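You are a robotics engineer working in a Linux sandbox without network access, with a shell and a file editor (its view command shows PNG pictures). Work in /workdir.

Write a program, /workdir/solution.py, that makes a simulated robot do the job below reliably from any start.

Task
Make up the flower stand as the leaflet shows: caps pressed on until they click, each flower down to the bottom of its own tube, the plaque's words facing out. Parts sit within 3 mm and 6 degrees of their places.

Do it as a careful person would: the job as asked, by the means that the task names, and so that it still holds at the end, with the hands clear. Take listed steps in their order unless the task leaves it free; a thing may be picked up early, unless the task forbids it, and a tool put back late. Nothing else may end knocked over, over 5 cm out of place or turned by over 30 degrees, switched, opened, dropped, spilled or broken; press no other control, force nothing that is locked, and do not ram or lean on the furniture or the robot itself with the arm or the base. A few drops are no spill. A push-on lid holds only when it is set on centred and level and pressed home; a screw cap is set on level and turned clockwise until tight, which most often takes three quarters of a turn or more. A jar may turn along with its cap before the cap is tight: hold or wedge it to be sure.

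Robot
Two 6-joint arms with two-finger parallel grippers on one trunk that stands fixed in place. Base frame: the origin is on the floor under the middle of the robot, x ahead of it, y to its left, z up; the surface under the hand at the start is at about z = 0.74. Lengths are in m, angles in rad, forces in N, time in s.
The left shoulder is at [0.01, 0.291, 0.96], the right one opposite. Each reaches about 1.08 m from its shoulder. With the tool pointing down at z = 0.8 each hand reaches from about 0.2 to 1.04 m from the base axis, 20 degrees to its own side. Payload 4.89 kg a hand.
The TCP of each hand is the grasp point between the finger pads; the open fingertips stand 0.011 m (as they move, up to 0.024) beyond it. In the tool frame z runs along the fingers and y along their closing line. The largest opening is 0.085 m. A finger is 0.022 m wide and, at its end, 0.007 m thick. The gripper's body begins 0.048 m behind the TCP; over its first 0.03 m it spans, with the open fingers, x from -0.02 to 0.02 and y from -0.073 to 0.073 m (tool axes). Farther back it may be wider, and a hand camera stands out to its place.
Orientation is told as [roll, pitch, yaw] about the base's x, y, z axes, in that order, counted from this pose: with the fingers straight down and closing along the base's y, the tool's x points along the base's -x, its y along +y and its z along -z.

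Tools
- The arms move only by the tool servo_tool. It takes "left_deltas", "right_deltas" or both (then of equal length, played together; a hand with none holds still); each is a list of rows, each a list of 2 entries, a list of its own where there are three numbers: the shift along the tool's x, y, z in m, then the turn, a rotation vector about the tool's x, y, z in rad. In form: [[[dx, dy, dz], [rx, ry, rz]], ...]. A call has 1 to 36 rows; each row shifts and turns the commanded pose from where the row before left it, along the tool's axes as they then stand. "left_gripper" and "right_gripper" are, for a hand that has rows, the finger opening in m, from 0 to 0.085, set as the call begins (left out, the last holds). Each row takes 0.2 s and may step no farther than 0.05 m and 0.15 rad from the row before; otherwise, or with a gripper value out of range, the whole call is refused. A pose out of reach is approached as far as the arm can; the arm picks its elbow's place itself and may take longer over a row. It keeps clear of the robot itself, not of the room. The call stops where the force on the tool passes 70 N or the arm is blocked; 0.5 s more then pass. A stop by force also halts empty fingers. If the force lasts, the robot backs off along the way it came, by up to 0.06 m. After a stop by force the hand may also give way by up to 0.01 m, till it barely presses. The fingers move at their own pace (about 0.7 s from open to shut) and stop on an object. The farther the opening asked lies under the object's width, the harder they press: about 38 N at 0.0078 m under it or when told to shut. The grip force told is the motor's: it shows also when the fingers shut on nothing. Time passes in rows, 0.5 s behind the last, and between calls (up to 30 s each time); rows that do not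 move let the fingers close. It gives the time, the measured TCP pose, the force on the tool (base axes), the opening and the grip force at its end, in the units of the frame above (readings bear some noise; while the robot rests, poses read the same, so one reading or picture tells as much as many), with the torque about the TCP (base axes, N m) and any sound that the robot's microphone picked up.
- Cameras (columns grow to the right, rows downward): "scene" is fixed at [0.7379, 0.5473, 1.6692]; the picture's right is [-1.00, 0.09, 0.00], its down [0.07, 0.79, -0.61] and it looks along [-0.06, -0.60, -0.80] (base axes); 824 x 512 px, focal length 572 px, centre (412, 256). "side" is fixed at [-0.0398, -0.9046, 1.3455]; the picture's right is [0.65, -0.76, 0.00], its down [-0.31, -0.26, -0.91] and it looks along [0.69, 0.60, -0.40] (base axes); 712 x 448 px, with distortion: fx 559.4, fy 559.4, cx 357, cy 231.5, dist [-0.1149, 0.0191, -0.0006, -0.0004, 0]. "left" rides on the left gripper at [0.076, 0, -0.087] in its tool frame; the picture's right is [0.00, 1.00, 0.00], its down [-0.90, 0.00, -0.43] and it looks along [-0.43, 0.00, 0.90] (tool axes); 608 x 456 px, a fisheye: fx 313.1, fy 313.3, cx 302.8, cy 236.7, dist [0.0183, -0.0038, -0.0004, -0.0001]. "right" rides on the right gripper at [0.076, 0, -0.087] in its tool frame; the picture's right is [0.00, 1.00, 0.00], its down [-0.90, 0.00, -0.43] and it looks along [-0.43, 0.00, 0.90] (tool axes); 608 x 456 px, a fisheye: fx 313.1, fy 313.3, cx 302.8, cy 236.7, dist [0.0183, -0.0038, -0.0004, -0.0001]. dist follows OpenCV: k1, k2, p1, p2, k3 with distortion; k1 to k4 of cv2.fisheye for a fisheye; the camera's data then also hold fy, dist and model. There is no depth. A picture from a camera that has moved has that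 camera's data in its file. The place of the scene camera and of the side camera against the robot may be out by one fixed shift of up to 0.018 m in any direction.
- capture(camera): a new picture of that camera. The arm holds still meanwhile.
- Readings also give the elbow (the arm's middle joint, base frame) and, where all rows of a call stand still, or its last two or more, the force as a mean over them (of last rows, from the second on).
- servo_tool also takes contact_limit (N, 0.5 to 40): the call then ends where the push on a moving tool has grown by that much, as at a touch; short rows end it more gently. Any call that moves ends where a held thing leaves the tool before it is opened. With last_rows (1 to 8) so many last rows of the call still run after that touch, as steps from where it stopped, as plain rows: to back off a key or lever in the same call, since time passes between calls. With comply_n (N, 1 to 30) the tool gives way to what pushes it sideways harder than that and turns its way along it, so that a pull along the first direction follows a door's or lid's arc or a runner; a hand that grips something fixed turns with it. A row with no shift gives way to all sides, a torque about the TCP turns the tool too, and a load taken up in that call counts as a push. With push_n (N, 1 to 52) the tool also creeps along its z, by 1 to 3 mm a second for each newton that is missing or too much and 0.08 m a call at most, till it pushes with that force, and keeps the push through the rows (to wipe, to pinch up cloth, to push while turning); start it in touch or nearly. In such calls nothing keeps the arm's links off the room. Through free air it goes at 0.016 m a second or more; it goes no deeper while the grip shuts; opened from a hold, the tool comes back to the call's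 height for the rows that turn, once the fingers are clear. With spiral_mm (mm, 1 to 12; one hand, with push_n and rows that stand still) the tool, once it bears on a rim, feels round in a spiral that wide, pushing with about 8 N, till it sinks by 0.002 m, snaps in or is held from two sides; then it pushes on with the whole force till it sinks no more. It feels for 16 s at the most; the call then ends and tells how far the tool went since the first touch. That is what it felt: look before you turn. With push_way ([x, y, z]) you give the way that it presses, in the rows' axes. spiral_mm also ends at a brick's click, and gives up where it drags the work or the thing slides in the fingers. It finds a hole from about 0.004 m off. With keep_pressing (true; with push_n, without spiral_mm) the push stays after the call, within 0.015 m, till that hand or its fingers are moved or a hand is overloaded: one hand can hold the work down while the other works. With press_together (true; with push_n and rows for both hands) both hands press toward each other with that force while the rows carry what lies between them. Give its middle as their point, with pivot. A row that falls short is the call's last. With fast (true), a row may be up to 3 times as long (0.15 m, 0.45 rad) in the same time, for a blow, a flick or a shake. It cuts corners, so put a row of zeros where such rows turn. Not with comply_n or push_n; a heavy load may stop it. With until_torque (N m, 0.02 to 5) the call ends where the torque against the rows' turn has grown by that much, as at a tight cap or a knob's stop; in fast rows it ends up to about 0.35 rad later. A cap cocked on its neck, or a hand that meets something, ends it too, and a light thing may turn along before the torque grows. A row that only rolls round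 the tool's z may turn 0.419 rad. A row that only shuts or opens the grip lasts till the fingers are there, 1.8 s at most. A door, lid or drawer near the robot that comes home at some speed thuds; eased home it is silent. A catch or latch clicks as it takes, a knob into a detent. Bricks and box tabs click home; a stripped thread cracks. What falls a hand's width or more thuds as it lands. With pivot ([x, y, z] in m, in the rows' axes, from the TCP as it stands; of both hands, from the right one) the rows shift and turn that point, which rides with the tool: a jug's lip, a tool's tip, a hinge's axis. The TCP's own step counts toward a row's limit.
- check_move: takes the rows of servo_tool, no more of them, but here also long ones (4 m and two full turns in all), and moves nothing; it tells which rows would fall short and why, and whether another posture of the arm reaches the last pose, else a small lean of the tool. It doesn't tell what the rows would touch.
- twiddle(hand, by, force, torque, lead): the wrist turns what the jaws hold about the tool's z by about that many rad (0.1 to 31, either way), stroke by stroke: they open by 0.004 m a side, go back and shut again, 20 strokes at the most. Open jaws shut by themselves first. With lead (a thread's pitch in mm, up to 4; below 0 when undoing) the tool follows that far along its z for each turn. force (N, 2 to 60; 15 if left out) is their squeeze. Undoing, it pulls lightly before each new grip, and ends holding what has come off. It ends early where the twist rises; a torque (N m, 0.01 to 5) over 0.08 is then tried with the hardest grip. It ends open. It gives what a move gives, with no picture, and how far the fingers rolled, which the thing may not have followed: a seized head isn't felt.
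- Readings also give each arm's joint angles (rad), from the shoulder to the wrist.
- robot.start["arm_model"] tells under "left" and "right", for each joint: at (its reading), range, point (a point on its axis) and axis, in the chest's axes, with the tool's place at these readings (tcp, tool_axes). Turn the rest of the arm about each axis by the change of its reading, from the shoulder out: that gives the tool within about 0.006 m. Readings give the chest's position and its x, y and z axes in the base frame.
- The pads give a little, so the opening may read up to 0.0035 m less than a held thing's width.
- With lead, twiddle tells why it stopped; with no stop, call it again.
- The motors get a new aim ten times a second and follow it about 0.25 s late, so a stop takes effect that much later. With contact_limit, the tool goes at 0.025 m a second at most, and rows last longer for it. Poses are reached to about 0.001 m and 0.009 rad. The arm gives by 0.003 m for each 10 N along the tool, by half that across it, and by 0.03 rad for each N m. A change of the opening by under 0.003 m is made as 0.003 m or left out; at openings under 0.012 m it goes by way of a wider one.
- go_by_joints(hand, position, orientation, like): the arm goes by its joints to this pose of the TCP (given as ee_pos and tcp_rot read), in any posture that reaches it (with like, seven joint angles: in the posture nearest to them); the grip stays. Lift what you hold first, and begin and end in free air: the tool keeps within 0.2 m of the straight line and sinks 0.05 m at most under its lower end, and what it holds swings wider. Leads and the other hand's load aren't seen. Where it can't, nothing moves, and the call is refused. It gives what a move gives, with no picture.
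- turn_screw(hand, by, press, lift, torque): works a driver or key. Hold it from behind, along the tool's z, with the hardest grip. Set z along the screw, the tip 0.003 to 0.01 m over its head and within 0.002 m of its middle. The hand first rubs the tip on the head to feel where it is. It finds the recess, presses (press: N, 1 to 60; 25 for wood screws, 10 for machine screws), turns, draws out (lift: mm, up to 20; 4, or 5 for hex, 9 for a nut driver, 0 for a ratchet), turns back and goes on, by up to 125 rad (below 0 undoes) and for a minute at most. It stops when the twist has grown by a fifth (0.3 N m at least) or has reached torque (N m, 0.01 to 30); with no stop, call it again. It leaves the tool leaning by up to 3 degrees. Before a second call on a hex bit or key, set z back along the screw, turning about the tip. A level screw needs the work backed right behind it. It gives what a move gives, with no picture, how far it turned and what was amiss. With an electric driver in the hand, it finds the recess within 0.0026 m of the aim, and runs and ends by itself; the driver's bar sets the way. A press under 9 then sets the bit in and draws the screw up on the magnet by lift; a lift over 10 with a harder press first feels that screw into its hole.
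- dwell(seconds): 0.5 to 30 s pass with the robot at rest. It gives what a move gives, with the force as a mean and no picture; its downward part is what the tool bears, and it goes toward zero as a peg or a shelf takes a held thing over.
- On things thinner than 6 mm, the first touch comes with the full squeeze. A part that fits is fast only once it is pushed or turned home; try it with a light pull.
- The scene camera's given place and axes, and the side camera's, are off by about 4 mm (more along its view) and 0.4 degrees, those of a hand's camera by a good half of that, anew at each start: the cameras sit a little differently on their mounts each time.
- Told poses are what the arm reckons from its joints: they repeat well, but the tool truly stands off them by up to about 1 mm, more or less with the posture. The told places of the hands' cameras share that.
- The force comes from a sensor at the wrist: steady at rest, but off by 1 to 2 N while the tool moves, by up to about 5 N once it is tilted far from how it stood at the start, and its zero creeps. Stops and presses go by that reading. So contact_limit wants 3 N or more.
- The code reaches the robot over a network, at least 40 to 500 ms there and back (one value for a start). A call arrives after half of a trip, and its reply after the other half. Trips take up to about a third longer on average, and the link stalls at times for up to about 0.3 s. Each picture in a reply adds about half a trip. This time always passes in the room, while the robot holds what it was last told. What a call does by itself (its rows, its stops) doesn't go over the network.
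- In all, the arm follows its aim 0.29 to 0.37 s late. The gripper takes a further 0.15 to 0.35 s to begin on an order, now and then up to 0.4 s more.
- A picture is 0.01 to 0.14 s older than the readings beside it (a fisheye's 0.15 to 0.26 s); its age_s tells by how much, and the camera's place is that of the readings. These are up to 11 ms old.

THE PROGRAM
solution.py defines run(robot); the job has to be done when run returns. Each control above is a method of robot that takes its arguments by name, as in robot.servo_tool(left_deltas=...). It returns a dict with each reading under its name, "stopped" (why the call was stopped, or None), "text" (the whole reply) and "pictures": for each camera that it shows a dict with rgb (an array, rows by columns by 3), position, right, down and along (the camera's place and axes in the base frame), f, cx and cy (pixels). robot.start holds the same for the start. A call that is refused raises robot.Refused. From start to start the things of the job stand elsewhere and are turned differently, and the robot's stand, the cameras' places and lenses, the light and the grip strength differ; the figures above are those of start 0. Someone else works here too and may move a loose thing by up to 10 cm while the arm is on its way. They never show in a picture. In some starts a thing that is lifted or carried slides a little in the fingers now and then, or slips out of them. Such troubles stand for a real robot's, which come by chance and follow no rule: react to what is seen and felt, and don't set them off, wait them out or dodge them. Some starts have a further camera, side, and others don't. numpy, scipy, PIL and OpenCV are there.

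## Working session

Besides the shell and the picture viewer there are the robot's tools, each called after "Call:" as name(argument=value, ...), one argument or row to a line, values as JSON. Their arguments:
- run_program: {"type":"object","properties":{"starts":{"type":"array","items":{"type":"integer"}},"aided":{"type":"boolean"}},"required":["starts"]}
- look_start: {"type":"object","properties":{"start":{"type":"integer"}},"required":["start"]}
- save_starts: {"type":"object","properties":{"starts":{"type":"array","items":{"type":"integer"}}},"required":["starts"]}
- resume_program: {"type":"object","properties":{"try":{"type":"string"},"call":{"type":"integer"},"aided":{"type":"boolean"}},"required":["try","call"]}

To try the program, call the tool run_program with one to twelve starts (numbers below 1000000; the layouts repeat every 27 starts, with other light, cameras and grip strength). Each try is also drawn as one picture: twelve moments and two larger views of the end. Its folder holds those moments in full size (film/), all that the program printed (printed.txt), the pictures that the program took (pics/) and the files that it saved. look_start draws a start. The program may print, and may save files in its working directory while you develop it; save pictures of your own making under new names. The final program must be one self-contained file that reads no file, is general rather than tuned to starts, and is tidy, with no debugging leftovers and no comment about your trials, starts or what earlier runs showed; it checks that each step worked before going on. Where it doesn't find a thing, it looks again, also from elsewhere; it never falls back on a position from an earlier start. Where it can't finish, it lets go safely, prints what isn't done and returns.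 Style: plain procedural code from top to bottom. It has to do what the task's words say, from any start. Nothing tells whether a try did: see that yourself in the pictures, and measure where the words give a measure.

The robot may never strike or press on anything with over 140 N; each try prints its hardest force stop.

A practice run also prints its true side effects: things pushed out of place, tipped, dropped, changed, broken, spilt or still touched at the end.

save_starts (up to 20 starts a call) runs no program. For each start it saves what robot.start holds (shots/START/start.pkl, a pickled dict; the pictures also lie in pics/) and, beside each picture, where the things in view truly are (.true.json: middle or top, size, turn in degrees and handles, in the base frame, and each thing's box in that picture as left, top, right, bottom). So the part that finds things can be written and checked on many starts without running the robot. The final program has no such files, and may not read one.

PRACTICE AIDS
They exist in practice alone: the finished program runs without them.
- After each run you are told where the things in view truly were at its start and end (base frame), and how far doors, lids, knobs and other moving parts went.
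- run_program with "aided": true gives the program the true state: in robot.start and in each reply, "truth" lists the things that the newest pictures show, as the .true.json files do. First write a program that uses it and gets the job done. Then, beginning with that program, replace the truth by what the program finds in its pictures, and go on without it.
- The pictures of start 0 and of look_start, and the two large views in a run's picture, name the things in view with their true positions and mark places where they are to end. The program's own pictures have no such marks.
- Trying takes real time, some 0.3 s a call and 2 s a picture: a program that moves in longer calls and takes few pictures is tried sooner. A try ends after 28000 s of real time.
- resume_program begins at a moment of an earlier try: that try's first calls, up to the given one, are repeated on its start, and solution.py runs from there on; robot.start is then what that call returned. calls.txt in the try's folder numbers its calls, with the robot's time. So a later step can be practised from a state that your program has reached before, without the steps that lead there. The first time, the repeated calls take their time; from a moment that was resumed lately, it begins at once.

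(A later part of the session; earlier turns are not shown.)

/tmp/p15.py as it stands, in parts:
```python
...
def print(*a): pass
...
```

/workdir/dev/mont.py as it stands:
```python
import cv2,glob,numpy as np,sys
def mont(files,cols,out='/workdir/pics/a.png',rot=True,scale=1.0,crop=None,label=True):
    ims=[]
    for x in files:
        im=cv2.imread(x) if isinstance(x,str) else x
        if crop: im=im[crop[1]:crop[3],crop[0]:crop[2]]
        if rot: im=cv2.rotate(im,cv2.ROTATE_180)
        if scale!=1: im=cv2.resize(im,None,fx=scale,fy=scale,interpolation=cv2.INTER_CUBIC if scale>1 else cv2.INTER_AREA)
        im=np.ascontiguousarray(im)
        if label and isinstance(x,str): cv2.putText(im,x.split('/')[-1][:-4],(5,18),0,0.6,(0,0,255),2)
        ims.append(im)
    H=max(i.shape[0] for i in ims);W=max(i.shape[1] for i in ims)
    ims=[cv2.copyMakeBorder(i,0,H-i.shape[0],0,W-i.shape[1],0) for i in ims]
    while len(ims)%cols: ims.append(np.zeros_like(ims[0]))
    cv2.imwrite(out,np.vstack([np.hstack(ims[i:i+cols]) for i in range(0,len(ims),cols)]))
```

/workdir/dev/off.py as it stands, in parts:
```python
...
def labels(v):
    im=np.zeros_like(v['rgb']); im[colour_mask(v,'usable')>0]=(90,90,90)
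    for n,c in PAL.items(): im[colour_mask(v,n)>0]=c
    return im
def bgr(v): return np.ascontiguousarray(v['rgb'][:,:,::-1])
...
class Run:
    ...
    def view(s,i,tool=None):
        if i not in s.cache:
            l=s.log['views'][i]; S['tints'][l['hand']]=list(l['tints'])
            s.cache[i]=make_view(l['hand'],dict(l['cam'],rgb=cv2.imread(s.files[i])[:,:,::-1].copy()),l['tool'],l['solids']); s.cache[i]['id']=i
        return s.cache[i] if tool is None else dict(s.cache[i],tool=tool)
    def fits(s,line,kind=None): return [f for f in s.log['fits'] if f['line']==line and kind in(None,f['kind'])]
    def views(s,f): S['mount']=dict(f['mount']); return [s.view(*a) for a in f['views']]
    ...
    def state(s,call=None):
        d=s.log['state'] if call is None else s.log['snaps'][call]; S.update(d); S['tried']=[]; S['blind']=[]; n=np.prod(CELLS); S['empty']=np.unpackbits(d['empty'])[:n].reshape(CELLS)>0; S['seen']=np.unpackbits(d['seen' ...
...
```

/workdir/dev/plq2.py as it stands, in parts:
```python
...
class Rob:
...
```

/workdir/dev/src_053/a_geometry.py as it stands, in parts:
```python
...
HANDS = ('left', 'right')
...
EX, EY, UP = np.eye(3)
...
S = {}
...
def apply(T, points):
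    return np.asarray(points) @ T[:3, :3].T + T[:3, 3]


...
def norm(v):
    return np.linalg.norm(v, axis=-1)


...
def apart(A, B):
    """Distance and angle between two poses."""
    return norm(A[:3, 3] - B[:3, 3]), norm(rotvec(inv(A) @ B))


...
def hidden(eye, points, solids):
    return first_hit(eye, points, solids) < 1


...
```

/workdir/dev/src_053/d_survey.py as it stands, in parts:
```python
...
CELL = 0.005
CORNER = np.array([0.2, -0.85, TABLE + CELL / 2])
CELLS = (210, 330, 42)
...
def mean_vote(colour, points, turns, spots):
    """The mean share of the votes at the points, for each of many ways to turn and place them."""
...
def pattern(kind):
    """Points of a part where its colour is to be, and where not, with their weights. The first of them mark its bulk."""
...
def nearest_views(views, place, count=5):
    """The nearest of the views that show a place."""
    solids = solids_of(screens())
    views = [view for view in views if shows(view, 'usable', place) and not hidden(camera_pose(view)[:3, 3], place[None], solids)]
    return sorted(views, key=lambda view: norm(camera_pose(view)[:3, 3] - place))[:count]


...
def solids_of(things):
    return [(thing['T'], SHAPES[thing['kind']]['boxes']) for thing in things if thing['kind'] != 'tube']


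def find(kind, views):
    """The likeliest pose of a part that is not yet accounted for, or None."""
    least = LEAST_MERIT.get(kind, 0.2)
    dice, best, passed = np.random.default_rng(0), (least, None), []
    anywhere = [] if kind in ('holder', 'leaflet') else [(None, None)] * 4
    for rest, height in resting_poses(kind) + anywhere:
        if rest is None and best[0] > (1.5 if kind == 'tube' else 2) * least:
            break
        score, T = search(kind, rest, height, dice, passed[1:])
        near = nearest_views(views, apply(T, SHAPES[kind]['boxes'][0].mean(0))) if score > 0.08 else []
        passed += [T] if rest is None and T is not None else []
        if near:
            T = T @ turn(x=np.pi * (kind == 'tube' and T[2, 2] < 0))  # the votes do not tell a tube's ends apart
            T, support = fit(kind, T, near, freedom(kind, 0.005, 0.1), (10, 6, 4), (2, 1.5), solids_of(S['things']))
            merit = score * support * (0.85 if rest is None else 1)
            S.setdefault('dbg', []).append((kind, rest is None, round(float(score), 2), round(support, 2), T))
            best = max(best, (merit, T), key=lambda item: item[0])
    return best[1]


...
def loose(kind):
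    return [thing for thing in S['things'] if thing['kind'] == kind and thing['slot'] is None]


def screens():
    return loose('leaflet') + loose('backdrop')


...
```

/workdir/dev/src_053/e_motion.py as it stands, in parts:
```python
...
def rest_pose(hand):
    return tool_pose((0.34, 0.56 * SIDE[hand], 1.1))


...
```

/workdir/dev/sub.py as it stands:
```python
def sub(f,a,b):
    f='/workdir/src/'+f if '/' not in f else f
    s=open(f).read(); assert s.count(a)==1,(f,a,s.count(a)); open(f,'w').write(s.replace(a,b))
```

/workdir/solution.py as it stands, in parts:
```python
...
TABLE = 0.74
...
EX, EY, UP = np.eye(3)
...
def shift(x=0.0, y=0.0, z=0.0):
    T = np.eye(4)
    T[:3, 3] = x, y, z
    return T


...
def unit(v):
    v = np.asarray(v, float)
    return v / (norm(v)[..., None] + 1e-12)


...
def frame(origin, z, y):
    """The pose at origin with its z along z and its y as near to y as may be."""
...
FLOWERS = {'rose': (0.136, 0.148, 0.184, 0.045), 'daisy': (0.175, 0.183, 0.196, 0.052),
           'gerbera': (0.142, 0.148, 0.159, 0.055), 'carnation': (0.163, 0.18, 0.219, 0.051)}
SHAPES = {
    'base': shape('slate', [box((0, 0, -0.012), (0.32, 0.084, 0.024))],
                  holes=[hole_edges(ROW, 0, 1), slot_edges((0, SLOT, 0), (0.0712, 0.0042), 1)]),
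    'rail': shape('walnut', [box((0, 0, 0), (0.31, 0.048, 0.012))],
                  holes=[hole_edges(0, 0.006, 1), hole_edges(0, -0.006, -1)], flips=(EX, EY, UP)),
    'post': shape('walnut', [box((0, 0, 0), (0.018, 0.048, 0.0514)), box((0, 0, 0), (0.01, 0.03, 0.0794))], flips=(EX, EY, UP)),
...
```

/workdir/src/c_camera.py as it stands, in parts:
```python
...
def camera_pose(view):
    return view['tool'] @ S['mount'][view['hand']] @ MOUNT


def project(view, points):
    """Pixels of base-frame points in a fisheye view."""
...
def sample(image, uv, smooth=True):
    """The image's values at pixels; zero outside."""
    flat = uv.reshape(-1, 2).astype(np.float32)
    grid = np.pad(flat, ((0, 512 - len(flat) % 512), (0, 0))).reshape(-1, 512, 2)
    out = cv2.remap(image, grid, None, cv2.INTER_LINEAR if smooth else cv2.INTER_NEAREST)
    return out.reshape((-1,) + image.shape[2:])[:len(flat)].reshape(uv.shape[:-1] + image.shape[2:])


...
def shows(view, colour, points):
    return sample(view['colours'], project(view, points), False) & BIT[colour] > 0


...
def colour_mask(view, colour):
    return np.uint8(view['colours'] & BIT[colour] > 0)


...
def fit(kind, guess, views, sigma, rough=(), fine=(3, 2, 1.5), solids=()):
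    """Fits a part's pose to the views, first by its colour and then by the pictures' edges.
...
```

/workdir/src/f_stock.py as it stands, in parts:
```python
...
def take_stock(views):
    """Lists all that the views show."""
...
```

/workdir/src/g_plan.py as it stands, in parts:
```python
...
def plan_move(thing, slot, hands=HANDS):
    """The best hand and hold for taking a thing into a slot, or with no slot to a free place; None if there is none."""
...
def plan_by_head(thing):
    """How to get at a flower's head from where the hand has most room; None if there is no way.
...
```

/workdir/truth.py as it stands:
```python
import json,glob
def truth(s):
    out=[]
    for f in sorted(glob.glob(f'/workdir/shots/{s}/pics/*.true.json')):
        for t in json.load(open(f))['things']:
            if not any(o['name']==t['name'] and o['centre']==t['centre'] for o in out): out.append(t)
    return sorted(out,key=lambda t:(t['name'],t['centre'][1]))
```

```bash
cd /workdir; cat dev/off.py; cat dev/plq2.py; cat /tmp/p13.py; grep -n "missing\|FILL 15\|FILL 0" runs/054_start257/log.txt | head -40
```

```text
import sys,glob,pickle,time,json; sys.path.insert(0,'/workdir'); sys.path.insert(0,'/workdir/dev')
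for _f in sorted(glob.glob('/workdir/src/*.py')): exec(compile(open(_f).read(),_f,'exec'),globals())
from truth import truth
from mont import mont
np.set_printoptions(suppress=True,precision=2,linewidth=200)
def told(c):
    return frame(c['position'],c['along'],c['down'])
def reset():
    S.clear(); S['mount']={h:np.eye(4) for h in HANDS}; S['tints']={h:[] for h in HANDS}; S['scenery']={}
def logviews(run):
    reset(); LOG,tr=pickle.load(open(run+'/log.pkl','rb'))
    f=[x for x in sorted(glob.glob(run+'/pics/*.png')) if '/000' not in x]; V=[]
    off={h:np.mean([l['tcp'][:3,3]-(told(l['cam'])@inv(MOUNT))[:3,3] for l in LOG if l['hand']==h],0) for h in HANDS}
    for l,x in zip(LOG,f):
        l['cam']['rgb']=cv2.imread(x)[:,:,::-1].copy(); T=shift(*off[l['hand']])@told(l['cam'])@inv(MOUNT)
        v=make_view(l['hand'],l['cam'],T,[(T,hand_boxes(0.085)[:-1])]); v['tag']=l['tag']; V.append(v)
    return V
def fileview(x,w=0.085):
    c=json.load(open(x[:-4]+'.json')); c['rgb']=cv2.imread(x)[:,:,::-1].copy(); T=told(c)@inv(MOUNT)
    return make_view('left' if 'left' in x else 'right',c,T,[(T,hand_boxes(w)[:-1])])
PAL={'grey':(170,150,150),'table':(200,200,200),'paper':(255,255,255),'slate':(200,120,60),'warm':(60,180,230),'walnut':(20,50,110),'glass':(200,255,150),'rubber':(0,160,0),'stem':(0,255,0),'rose':(0,100,255),'daisy':(255,0,200),'gerbera':(120,0,255),'carnation':(0,220,180)}
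def labels(v):
    im=np.zeros_like(v['rgb']); im[colour_mask(v,'usable')>0]=(90,90,90)
    for n,c in PAL.items(): im[colour_mask(v,n)>0]=c
    return im
def bgr(v): return np.ascontiguousarray(v['rgb'][:,:,::-1])
def overlay(v,items,zoom=3,size=160,centre=None,solids=()):
    im=cv2.resize((255*(bgr(v)/255.)**0.75).astype(np.uint8),None,fx=zoom,fy=zoom,interpolation=cv2.INTER_CUBIC)
    for kind,T in items:
        r=find_edges(v,SHAPES[kind],T,1.5,False,solids)
        if not len(r): continue
        for p,ok in zip(project(v,r[:,:3]),np.abs(r[:,6])<r[:,7]): cv2.circle(im,tuple(((p+.5)*zoom-.5).round().astype(int).tolist()),1,(0,255,255) if ok else (0,0,255),-1)
    if size is None: return im
    c=project(v,np.array(items[0][1][:3,3] if centre is None else centre,float))*zoom
    return cv2.getRectSubPix(im,(int(size*zoom),int(size*zoom)),tuple(map(float,c)))
class Run:
    def __init__(s,run):
        s.run=(glob.glob('/workdir/runs/'+run) or sorted(glob.glob('/workdir/runs/'+run+'*')))[0]; s.log=pickle.load(open(s.run+'/log.pkl','rb')); s.cache={}
        s.files=sorted([x for x in glob.glob(s.run+'/pics/*.png') if not x.split('/')[-1].startswith('000_')],key=lambda x:int(x.split('/')[-1].split('_')[0])); reset(); S['mount']=s.log['state']['mount']
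    def view(s,i,tool=None):
        if i not in s.cache:
            l=s.log['views'][i]; S['tints'][l['hand']]=list(l['tints'])
            s.cache[i]=make_view(l['hand'],dict(l['cam'],rgb=cv2.imread(s.files[i])[:,:,::-1].copy()),l['tool'],l['solids']); s.cache[i]['id']=i
        return s.cache[i] if tool is None else dict(s.cache[i],tool=tool)
    def fits(s,line,kind=None): return [f for f in s.log['fits'] if f['line']==line and kind in(None,f['kind'])]
    def views(s,f): S['mount']=dict(f['mount']); return [s.view(*a) for a in f['views']]
    def show(s,f,zoom=2,size=240,key='T',centre=None):
        return [overlay(v,[(f['kind'],f[key])],zoom,size,centre,f['solids']) for v in s.views(f)]
    def state(s,call=None):
        d=s.log['state'] if call is None else s.log['snaps'][call]; S.update(d); S['tried']=[]; S['blind']=[]; n=np.prod(CELLS); S['empty']=np.unpackbits(d['empty'])[:n].reshape(CELLS)>0; S['seen']=np.unpackbits(d['seen'])[:n].reshape(CELLS)*2; gather_obstacles()
def moves(R,a,b):
    for m in R.log['moves']:
        if a<=m['line']<=b:
            S['reading']=m['r']
            for h in HANDS:
                if m['rows'][h]:
                    M=measured(h); D=inv(m['aim'][h])@M
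                    print(m['call'],'L%d'%m['line'],h[0],m['rows'][h],M[:3,3].round(4)*1e3,'miss',((M-m['aim'][h])[:3,3]*1e3).round(1),(rotvec(D)*1e3).round(),'F',reading(h,'force'),'w%.1f'%(opening(h)*1e3),m['opts'] or '',(m['r']['stopped'] or '')[:150])
exec(open('/workdir/dev/off.py').read())
class Rob:
    Refused=Exception
    def check_move(s,**k): return dict(text='')
def load2(name,a,b):
    R=Run(name); call=max(c for c,d in R.log['snaps'].items() if not any(t['kind']=='plaque' and t['slot'] is not None for t in d['things']) and any(t['kind']=='block' for t in d['things']) and sum(t['slot'] is not None for t in d['things'])==2)
    R.state(call); S['held']=dict.fromkeys(HANDS); S['scenery']=R.log['scenery']; S['reading']=R.log['moves'][0]['r']; S['robot']=Rob(); S['aim']={h:rest_pose(h) for h in HANDS}
    return R,[R.view(i) for i,v in enumerate(R.log['views']) if a<=v['line']<=b]
NEW={'052_start3':([0.581,-0.342,0.753],41,41),'052_start4':([0.729,0.016,0.778],43,43),'052_start6':([0.643,-0.172,0.79],43,43)}
exec(open('/workdir/dev/plq2.py').read())
for name,kind,line in (('053_start234','post',22),('053_start229','cap',186)):
    R=Run(name); f=R.fits(line,kind)[0]; views=R.views(f); t=time.time()
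    fits=[fit(kind, at_height(placed(turn(z=yaw) @ rest, f['guess'][:3, 3]), TABLE + height), views, freedom(kind, 0.005, 0.2),(10, 6, 4), (4, 2.5, 1.5), f['solids']) for rest, height in resting_poses(kind) for yaw in np.arange(6) * np.pi / 6]
    T,s=max(fits,key=lambda x:x[1]); print(name,[round(float(x[1]),2) for x in fits],T[:3,3]*1000,T[:3,2],np.degrees(np.arctan2(T[1,0],T[0,0])),time.time()-t)
for name,kind,call,line,slot in (('053_start223','daisy',741,251,14),('053_start232','tube',391,131,7)):
    R=Run(name); R.state(call); S['held']=dict.fromkeys(HANDS); S['robot']=Rob(); S['aim']={h:rest_pose(h) for h in HANDS}; S['scenery']=R.log['scenery']
    V=[R.view(i) for i,v in enumerate(R.log['views']) if v['line']==line][-12:]
    S['dbg']=[]; take_stock(V); print([(k,a,b,c,(T[:3,3]*1000).round()) for k,a,b,c,T in S['dbg'] if k==kind])
    for th in loose(kind):
        p=plan_move(th,slot) or plan_move(th,None); print(th['T'][:3,3]*1000,th['T'][:3,2],p and (p['cost'],p['pick'][:3,3]))
    if kind=='daisy':
        near=nearest_views(V,th['T'][:3,3],2)
        height=np.logical_and.accumulate(~S['empty'] & (S['seen'] > 1), axis=2).sum(2)
        hm=cv2.applyColorMap(np.uint8(height*6),cv2.COLORMAP_JET)[::-1,::-1]; hm=cv2.resize(hm,(608,456),interpolation=cv2.INTER_NEAREST)
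        mont([labels(near[0]),labels(near[1]),hm],2)
4:3   missing ['carnation']
8:7   missing ['carnation']
13:12   missing []
14:13 FILL 0 post call 96 t 222
108:107   missing ['carnation']
112:111   missing []
134:133   missing ['carnation']
138:137   missing []
143:142   missing ['carnation']
147:146   missing []
168:167   missing ['carnation']
171:170   missing []
190:189   missing ['carnation']
194:193   missing ['carnation']
335:334 FILL 15 carnation call 1319 t 2408
340:339   missing ['carnation']
345:344   missing ['carnation']
346:345 FILL 15 carnation call 1399 t 2572
350:349   missing ['carnation']
353:352   missing ['carnation']
354:353 FILL 15 carnation call 1467 t 2709
358:357   missing ['carnation']
363:362   missing []
364:363 FILL 15 carnation call 1538 t 2848
369:368   missing ['carnation']
373:372   missing ['carnation']
374:373 FILL 15 carnation call 1608 t 2990
378:377   missing ['carnation']
382:381   missing ['carnation']
383:382 FILL 15 carnation call 1677 t 3129
387:386   missing ['carnation']
392:391   missing []
393:392 FILL 15 carnation call 1747 t 3270
402:401   missing ['carnation']
406:405   missing []
```

```bash
cd /workdir; cat > /tmp/q1.py <<'E'
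exec(open('/workdir/dev/plq2.py').read())
R=Run('054_start257')
calls=sorted(R.log['snaps'])
for L0,L1,call in ((336,344,1319),(347,352,1399),(355,362,1467),(366,372,1538),(375,381,1608),(384,391,1677)):
    R.state(call); S['held']=dict.fromkeys(HANDS); S['robot']=Rob(); S['aim']={h:rest_pose(h) for h in HANDS}; S['scenery']=R.log['scenery']
    idx=[i for i,v in enumerate(R.log['views']) if L0<=v['line']<=L1]
    V=[R.view(i) for i in idx]
    S['dbg']=[]; take_stock(V); print(L0,len(V),idx[0],[(a,b,c,(T[:3,3]*1000).round(),T[:3,2].round(2)) for k,a,b,c,T in S['dbg'] if k=='carnation'])
    if L0==336:
        P=np.array([1.081,-0.227,0.79])
        near=nearest_views(V,np.array([1.081,-0.25,0.77]),6)
        print([v['id'] for v in near])
        mont([bgr(v) for v in near],3)
E
python /tmp/q1.py; grep -i "carnation" runs/054_start257/printed.txt | head
```

```text
  base found 0.91
  block 0.61
  missing ['carnation']
336 27 361 [(True, 0.92, np.float64(0.09), array([1032., -327.,  936.]), array([ 0.06,  0.43, -0.9 ])), (True, 0.92, np.float64(0.11), array([1032., -327.,  936.]), array([ 0.06,  0.44, -0.9 ])), (True, 0.74, np.float64(0.32), array([1090., -354.,  910.]), array([-0.3 ,  0.59, -0.75])), (True, 0.77, np.float64(0.09), array([ 989., -403.,  883.]), array([ 0.25,  0.78, -0.57]))]
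[377, 378, 379, 382, 381]
  base found 0.92
  block 0.77
  missing []
347 25 388 [(True, 0.74, np.float64(0.69), array([1136., -247.,  929.]), array([-0.5 ,  0.1 , -0.86])), (True, 0.74, np.float64(0.62), array([1164., -171.,  895.]), array([-0.68, -0.5 , -0.53])), (True, 0.38, np.float64(0.11), array([1046., -241.,  777.]), array([-0.6 , -0.43,  0.67])), (True, 0.4, np.float64(0.56), array([1096., -149.,  769.]), array([-0.39, -0.87,  0.3 ]))]
  base found 0.91
  block 0.77
  missing ['carnation']
355 26 413 [(True, 0.81, np.float64(0.28), array([1088., -331.,  937.]), array([-0.03,  0.69, -0.72])), (True, 0.81, np.float64(0.25), array([1088., -326.,  938.]), array([-0.07,  0.65, -0.76])), (True, 0.48, np.float64(0.06), array([1006., -274.,  824.]), array([-0.57, -0.43,  0.7 ]))]
  base found 0.92
  block 0.77
  missing []
366 26 439 [(True, 0.7, np.float64(0.19), array([1084., -246.,  941.]), array([-0.18,  0.03, -0.98])), (True, 0.7, np.float64(0.86), array([1141., -231.,  921.]), array([-0.55, -0.  , -0.83])), (True, 0.39, np.float64(0.16), array([1043., -238.,  766.]), array([-0.52, -0.52,  0.68])), (True, 0.69, np.float64(0.09), array([1187., -136.,  797.]), array([-0.8 , -0.6 ,  0.05]))]
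  base found 0.91
  block 0.74
  missing ['carnation']
375 25 465 [(True, 0.62, np.float64(0.15), array([ 949., -294.,  948.]), array([ 0.47,  0.17, -0.86])), (True, 0.39, np.float64(0.12), array([1048., -238.,  776.]), array([-0.6 , -0.42,  0.68]))]
  base found 0.9
  block 0.75
  missing []
384 25 490 [(True, 0.71, np.float64(0.91), array([1149., -212.,  915.]), array([-0.62, -0.17, -0.77])), (True, 0.7, np.float64(0.81), array([1142., -232.,  923.]), array([-0.54,  0.02, -0.84])), (True, 0.39, np.float64(0.11), array([1039., -251.,  776.]), array([-0.56, -0.48,  0.67]))]
placed 15 cpu 450 MB 430 | TROUBLE stopped in row 13 (left hand): the held thing left the tool | TROUBLE no way to take hold of the tube | TROUBLE no way to take hold of the tube | TROUBLE stopped in row 1 (left hand): the held thing left the tool | TROUBLE stopped in row 18 (right hand): the held thing left the tool | TROUBLE no loose carnation was found | TROUBLE no loose carnation was found | TROUBLE no loose carnation was found | TROUBLE no way to take hold of the carnation | TROUBLE no loose carnation was found | TROUBLE no loose carnation was found | TROUBLE the carnation is not where it was seen | Not done: carnation
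```

View /workdir/pics/a.png

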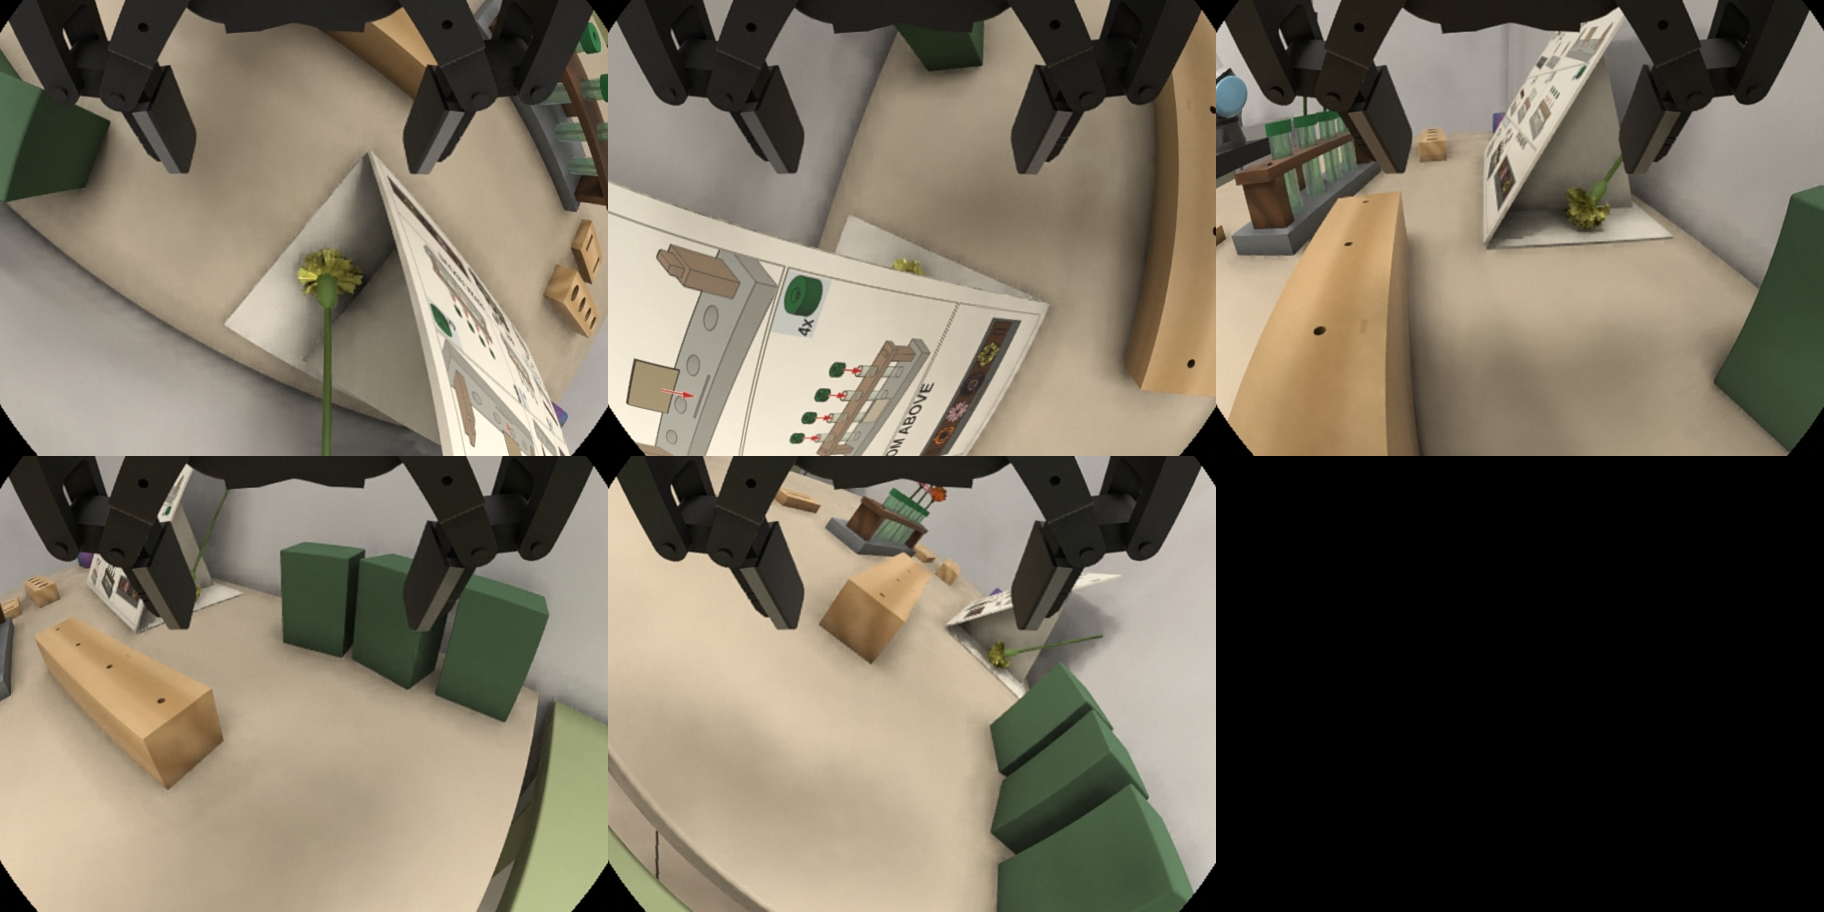

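```bash
cd /workdir; cat > /tmp/q2.py <<'E'
exec(open('/workdir/dev/plq2.py').read())
R=Run('054_start257')
def load(L0,L1,call):
    R.state(call); S['held']=dict.fromkeys(HANDS); S['robot']=Rob(); S['aim']={h:rest_pose(h) for h in HANDS}; S['scenery']=R.log['scenery']
    return [R.view(i) for i,v in enumerate(R.log['views']) if L0<=v['line']<=L1]
true=R.fits(394,'carnation')[-1]['T']; print(true[:3,3],true[:3,2])
V=load(336,344,1319); S['dbg']=[]; take_stock(V); wrong=[d for d in S['dbg'] if d[0]=='carnation'][0][4]
terms=pattern('carnation')
for T in (true,wrong):
    print([round(float(mean_vote(c,p,T[None,:3,:3],T[None,:3,3])[0]),2) for c,p,w in terms])
    P=apply(T,terms[1][1]); 
    print(' seen',S['seen'][tuple(np.clip(((P-CORNER)/CELL).round().astype(int),0,np.array(CELLS)-1).T)])
    for v in V:
        eye=camera_pose(v)[:3,3]; u=shows(v,'usable',P)&~hidden(eye,P,solids_of(screens()))
        if u.any(): print('  ',v['id'],round(norm(eye-P.mean(0)),2),u.sum(),(shows(v,'stem',P)&u).sum(), (sample(cv2.dilate(colour_mask(v,'stem'),np.ones((3,3))),project(v,P),False)*u).sum())
near=nearest_views(V,np.array([1.081,-0.25,0.77]),6)
mont([labels(v) for v in near],3)
E
python /tmp/q2.py
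```

```text
[ 1.15 -0.22  0.92] [-0.64 -0.15 -0.75]
  base found 0.91
  block 0.61
  missing ['carnation']
[0.58, 0.16, 0.02]
 seen [0 0 0 0 0 0 0 0 0 0 1 1 1 1 1 1 1 1 2 2 2 2 2 2 2 2 2 2 2 2]
   366 0.51 5 5 5
   377 0.2 20 20 20
   379 0.34 7 4 7
   381 0.57 30 13 26
   382 0.53 1 1 1
   384 0.75 8 0 0
[0.44, 0.19, 0.12]
 seen [2 2 2 2 2 2 1 2 2 2 2 2 2 2 2 2 2 2 2 2 2 2 2 2 2 2 2 2 2 2]
   366 0.45 4 0 1
   367 0.63 9 0 0
   368 0.44 3 0 0
   374 0.58 20 0 0
   377 0.15 30 0 2
   378 0.16 20 0 0
   379 0.26 12 6 8
   380 0.18 7 0 0
   381 0.5 9 5 5
   382 0.45 1 1 1
   384 0.8 1 0 0
   385 0.7 3 0 0
```

View /workdir/pics/a.png

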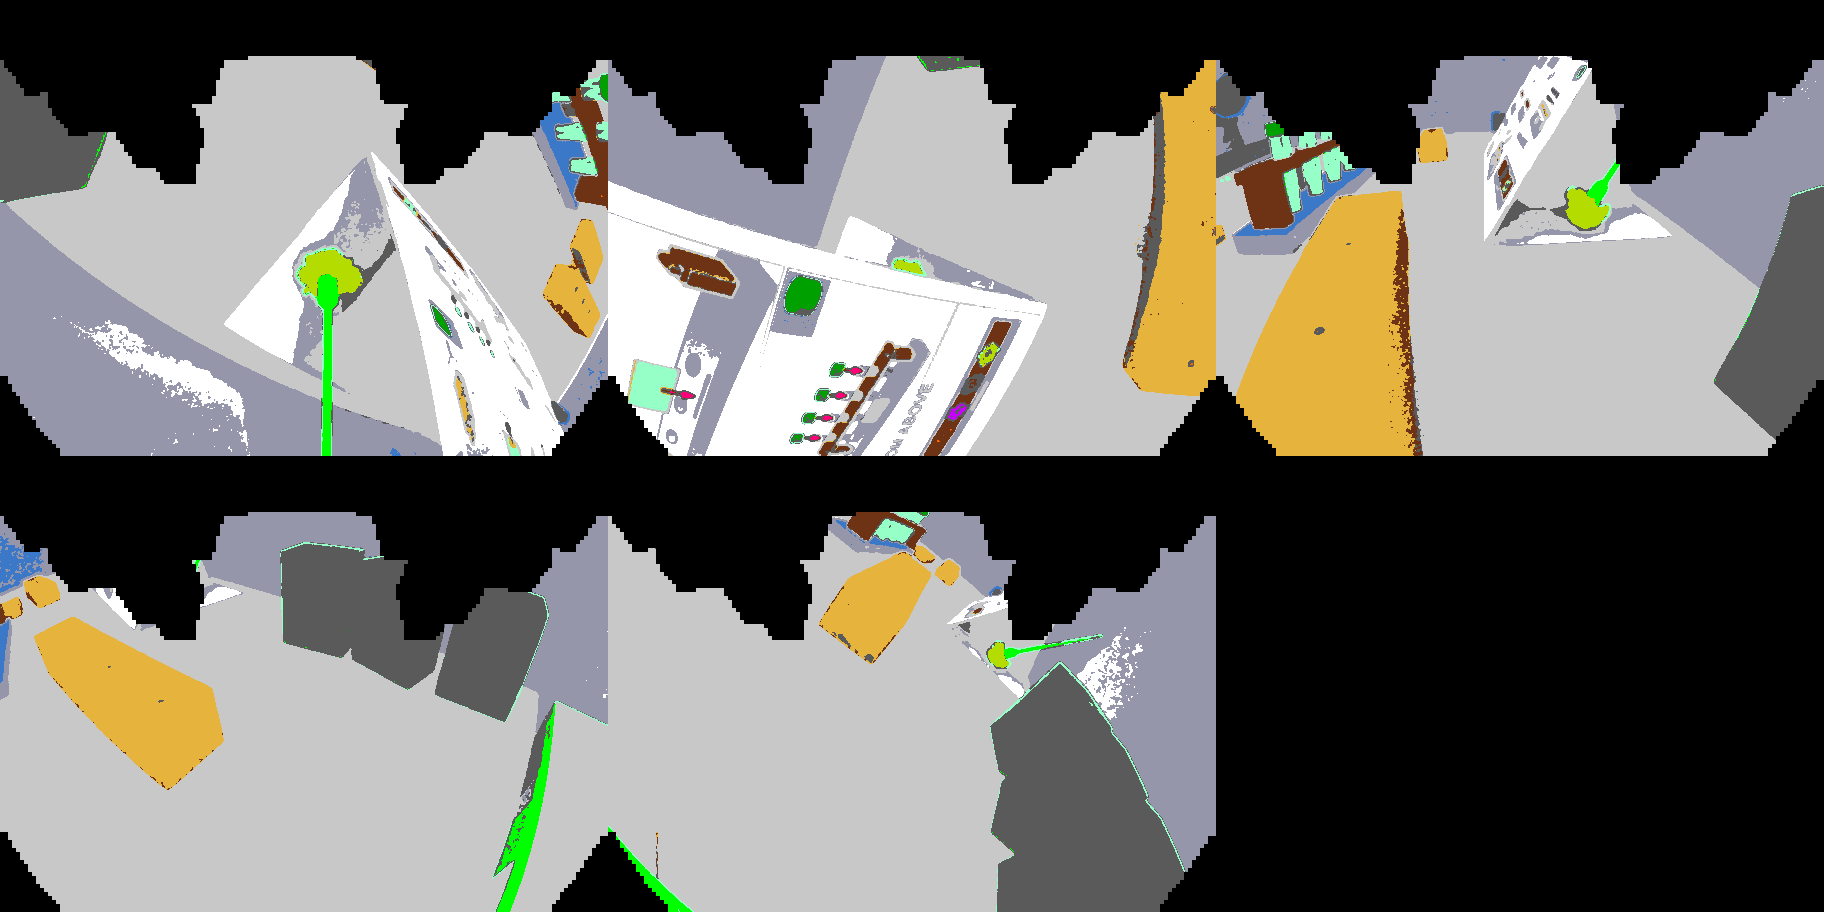

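```bash
cd /workdir; cp -r src dev/src_054; cp solution.py dev/solution_054.py
cat > /tmp/e1.py <<'E'
exec(open('/workdir/dev/sub.py').read())
sub('d_survey.py','''def find(kind, views):
''','''def stem_turned(kind, T, views):
    """The pose T of a flower, turned about its head to where the views show the most of its stem."""
    middle, solids = SHAPES[kind]['boxes'][2].mean(0), solids_of(screens())
    head, ways = apply(T, middle), unit(np.random.default_rng(0).normal(size=(12000, 3)))
    points = np.float32(head - ways[:, None] * np.linspace(0.05, middle[2], 8)[:, None]).reshape(-1, 3)
    score = -9.0 * (points[:, 2] < TABLE - 0.01)
    for view in nearest_views(views, head, 8):
        eye, uv = camera_pose(view)[:3, 3], project(view, points)
        miss = sample(cv2.distanceTransform(1 - colour_mask(view, 'stem'), cv2.DIST_L2, 3), uv) / view['lens'][0] * norm(points - eye)
        score += (shows(view, 'usable', points) & ~hidden(eye, points, solids)) * np.maximum(1 - miss / 0.012, -0.5)
    return frame(head, ways[score.reshape(len(ways), -1).sum(1).argmax()], EY) @ shift(*-middle)


def find(kind, views):
''')
sub('d_survey.py','''        near = nearest_views(views, apply(T, SHAPES[kind]['boxes'][0].mean(0))) if score > 0.08 else []
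        passed += [T] if rest is None and T is not None else []
''','''        if kind in FLOWERS and passed and T is not None:  # few near views may show its stem, and leave it without votes
            T = stem_turned(kind, T, views)
        near = nearest_views(views, apply(T, SHAPES[kind]['boxes'][0].mean(0))) if score > 0.08 else []
        passed += [T] if rest is None and T is not None else []
''')
E
python /tmp/e1.py; time python /tmp/q1.py
```

```text
  base found 0.91
  block 0.61
  missing []
336 27 361 [(True, 0.92, np.float64(0.09), array([1032., -327.,  936.]), array([ 0.06,  0.43, -0.9 ])), (True, 0.92, np.float64(0.95), array([1149., -219.,  920.]), array([-0.61, -0.12, -0.79])), (True, 0.75, np.float64(0.94), array([1148., -220.,  920.]), array([-0.6 , -0.11, -0.79])), (True, 0.77, np.float64(0.94), array([1150., -218.,  920.]), array([-0.61, -0.12, -0.78]))]
[377, 378, 379, 382, 381]
  base found 0.92
  block 0.77
  missing []
347 25 388 [(True, 0.74, np.float64(0.69), array([1136., -247.,  929.]), array([-0.5 ,  0.1 , -0.86])), (True, 0.74, np.float64(0.71), array([1161., -186.,  906.]), array([-0.67, -0.39, -0.63])), (True, 0.38, np.float64(0.18), array([ 819., -416., 1055.]), array([ 0.54,  0.44, -0.72])), (True, 0.4, np.float64(0.56), array([1132., -155.,  833.]), array([-0.6 , -0.79, -0.12]))]
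  base found 0.91
  block 0.77
  missing []
355 26 413 [(True, 0.81, np.float64(0.28), array([1088., -331.,  937.]), array([-0.03,  0.69, -0.72])), (True, 0.81, np.float64(0.67), array([1163., -173.,  897.]), array([-0.67, -0.43, -0.6 ])), (True, 0.48, np.float64(0.07), array([1009., -266.,  832.]), array([-0.57, -0.48,  0.66]))]
  base found 0.92
  block 0.77
  missing []
366 26 439 [(True, 0.7, np.float64(0.19), array([1084., -246.,  941.]), array([-0.18,  0.03, -0.98])), (True, 0.7, np.float64(0.84), array([1153., -204.,  914.]), array([-0.63, -0.23, -0.74])), (True, 0.39, np.float64(0.22), array([ 833., -419., 1050.]), array([ 0.52,  0.47, -0.71])), (True, 0.69, np.float64(0.87), array([1153., -209.,  919.]), array([-0.62, -0.19, -0.76]))]
  base found 0.91
  block 0.74
  missing []
375 25 465 [(True, 0.69, np.float64(0.77), array([1152., -199.,  906.]), array([-0.65, -0.29, -0.71])), (True, 0.62, np.float64(0.72), array([1160., -185.,  905.]), array([-0.67, -0.38, -0.64])), (True, 0.39, np.float64(0.27), array([ 830., -422., 1057.]), array([ 0.48,  0.45, -0.75]))]
  base found 0.9
  block 0.75
  missing []
384 25 490 [(True, 0.71, np.float64(0.91), array([1149., -212.,  915.]), array([-0.62, -0.17, -0.77])), (True, 0.7, np.float64(0.84), array([1153., -204.,  914.]), array([-0.64, -0.24, -0.74])), (True, 0.58, np.float64(0.72), array([1158., -189.,  906.]), array([-0.66, -0.35, -0.66])), (True, 0.39, np.float64(0.32), array([ 824., -426., 1064.]), array([ 0.45,  0.42, -0.79]))]
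real	1m28.158s
user	1m24.084s
sys	0m1.492s
```

```bash
cd /workdir; cat > /tmp/q3.py <<'E'
exec(open('/workdir/dev/plq2.py').read())
R=Run('054_start257')
def load(L0,L1,call):
    R.state(call); S['held']=dict.fromkeys(HANDS); S['robot']=Rob(); S['aim']={h:rest_pose(h) for h in HANDS}; S['scenery']=R.log['scenery']
    return [R.view(i) for i,v in enumerate(R.log['views']) if L0<=v['line']<=L1]
f=R.fits(394,'carnation')[-1]; true=f['T']; print(true[:3,3],true[:3,2],apply(true,0.2*UP)*1000)
R.state(1538); th=loose('carnation')[0]; print('online',th['T'][:3,3],th['T'][:3,2],apply(th['T'],0.2*UP)*1000)
for L0,L1,call in ((336,344,1319),(347,352,1399),(355,362,1467),(366,372,1538),(375,381,1608),(384,391,1677)):
    V=load(L0,L1,call); take_stock(V); th=loose('carnation')[0]; print(L0,th['T'][:3,3]*1000,apply(th['T'],0.2*UP)*1000)
    p=plan_move(th,15) or plan_move(th,None); print(' move',p and p['cost'])
    plan_by_head(th)
    T,s=fit('carnation',th['T'],R.views(f),f['sigma'],f['rough'],f['fine'],f['solids']); print(' inspect',round(s,2),T[:3,3]*1000,apart(T,th['T']))
E
time python /tmp/q3.py | grep -v "base found\|block\|missing"
```

```text
[ 1.15 -0.22  0.92] [-0.64 -0.15 -0.75] [1024.07 -247.    769.3 ]
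online [ 1.13 -0.27  0.93] [-0.39  0.29 -0.87] [1047.24 -210.55  759.67]
336 [1149.2  -218.54  919.82] [1028.15 -242.39  762.41]
 move None
  head 8.3 [ 71.  63. 121.] [3.1 4. ]
 inspect 0.97 [1148.85 -219.18  920.38] (np.float64(0.0009169283787180992), np.float64(0.014515486827466161))
347 [1160.83 -185.58  905.75] [1026.59 -263.13  779.41]
 move None
  head 6.7 [ 73.  64. 123.] [8.  1.8]
 inspect 0.16 [1161.22 -186.14  905.77] (np.float64(0.0006778137672482726), np.float64(0.018518229199701836))
355 [1163.13 -172.52  897.47] [1028.25 -259.43  778.09]
 move None
  head 7.8 [ 72.  67. 128.] [7.4 2.9]
 inspect 0.1 [1163.46 -173.04  897.48] (np.float64(0.0006214059262989391), np.float64(0.01002630669997272))
366 [1153.48 -208.86  918.57] [1028.76 -247.57  767.08]
 move None
  head 7.4 [ 72.  64. 123.] [7.6 2.9]
 inspect 0.96 [1156.23 -214.74  920.32] (np.float64(0.0067271592289042306), np.float64(0.04720988836091913))
375 [1151.76 -199.02  906.  ] [1022.06 -256.34  764.96]
 move None
  head 8.0 [ 75.  60. 124.] [8.2 3. ]
 inspect 0.94 [1158.19 -209.33  905.96] (np.float64(0.012149586974365552), np.float64(0.09864381243897216))
384 [1149.23 -212.2   915.3 ] [1025.85 -246.66  761.71]
 move None
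  head 2.6 [ 63.  59. -63.] [ 9.6 -0.5]
 inspect 0.94 [1150.96 -216.18  914.73] (np.float64(0.0043681445659052), np.float64(0.035775693454888895))
real	1m53.586s
user	1m49.643s
sys	0m1.521s
```

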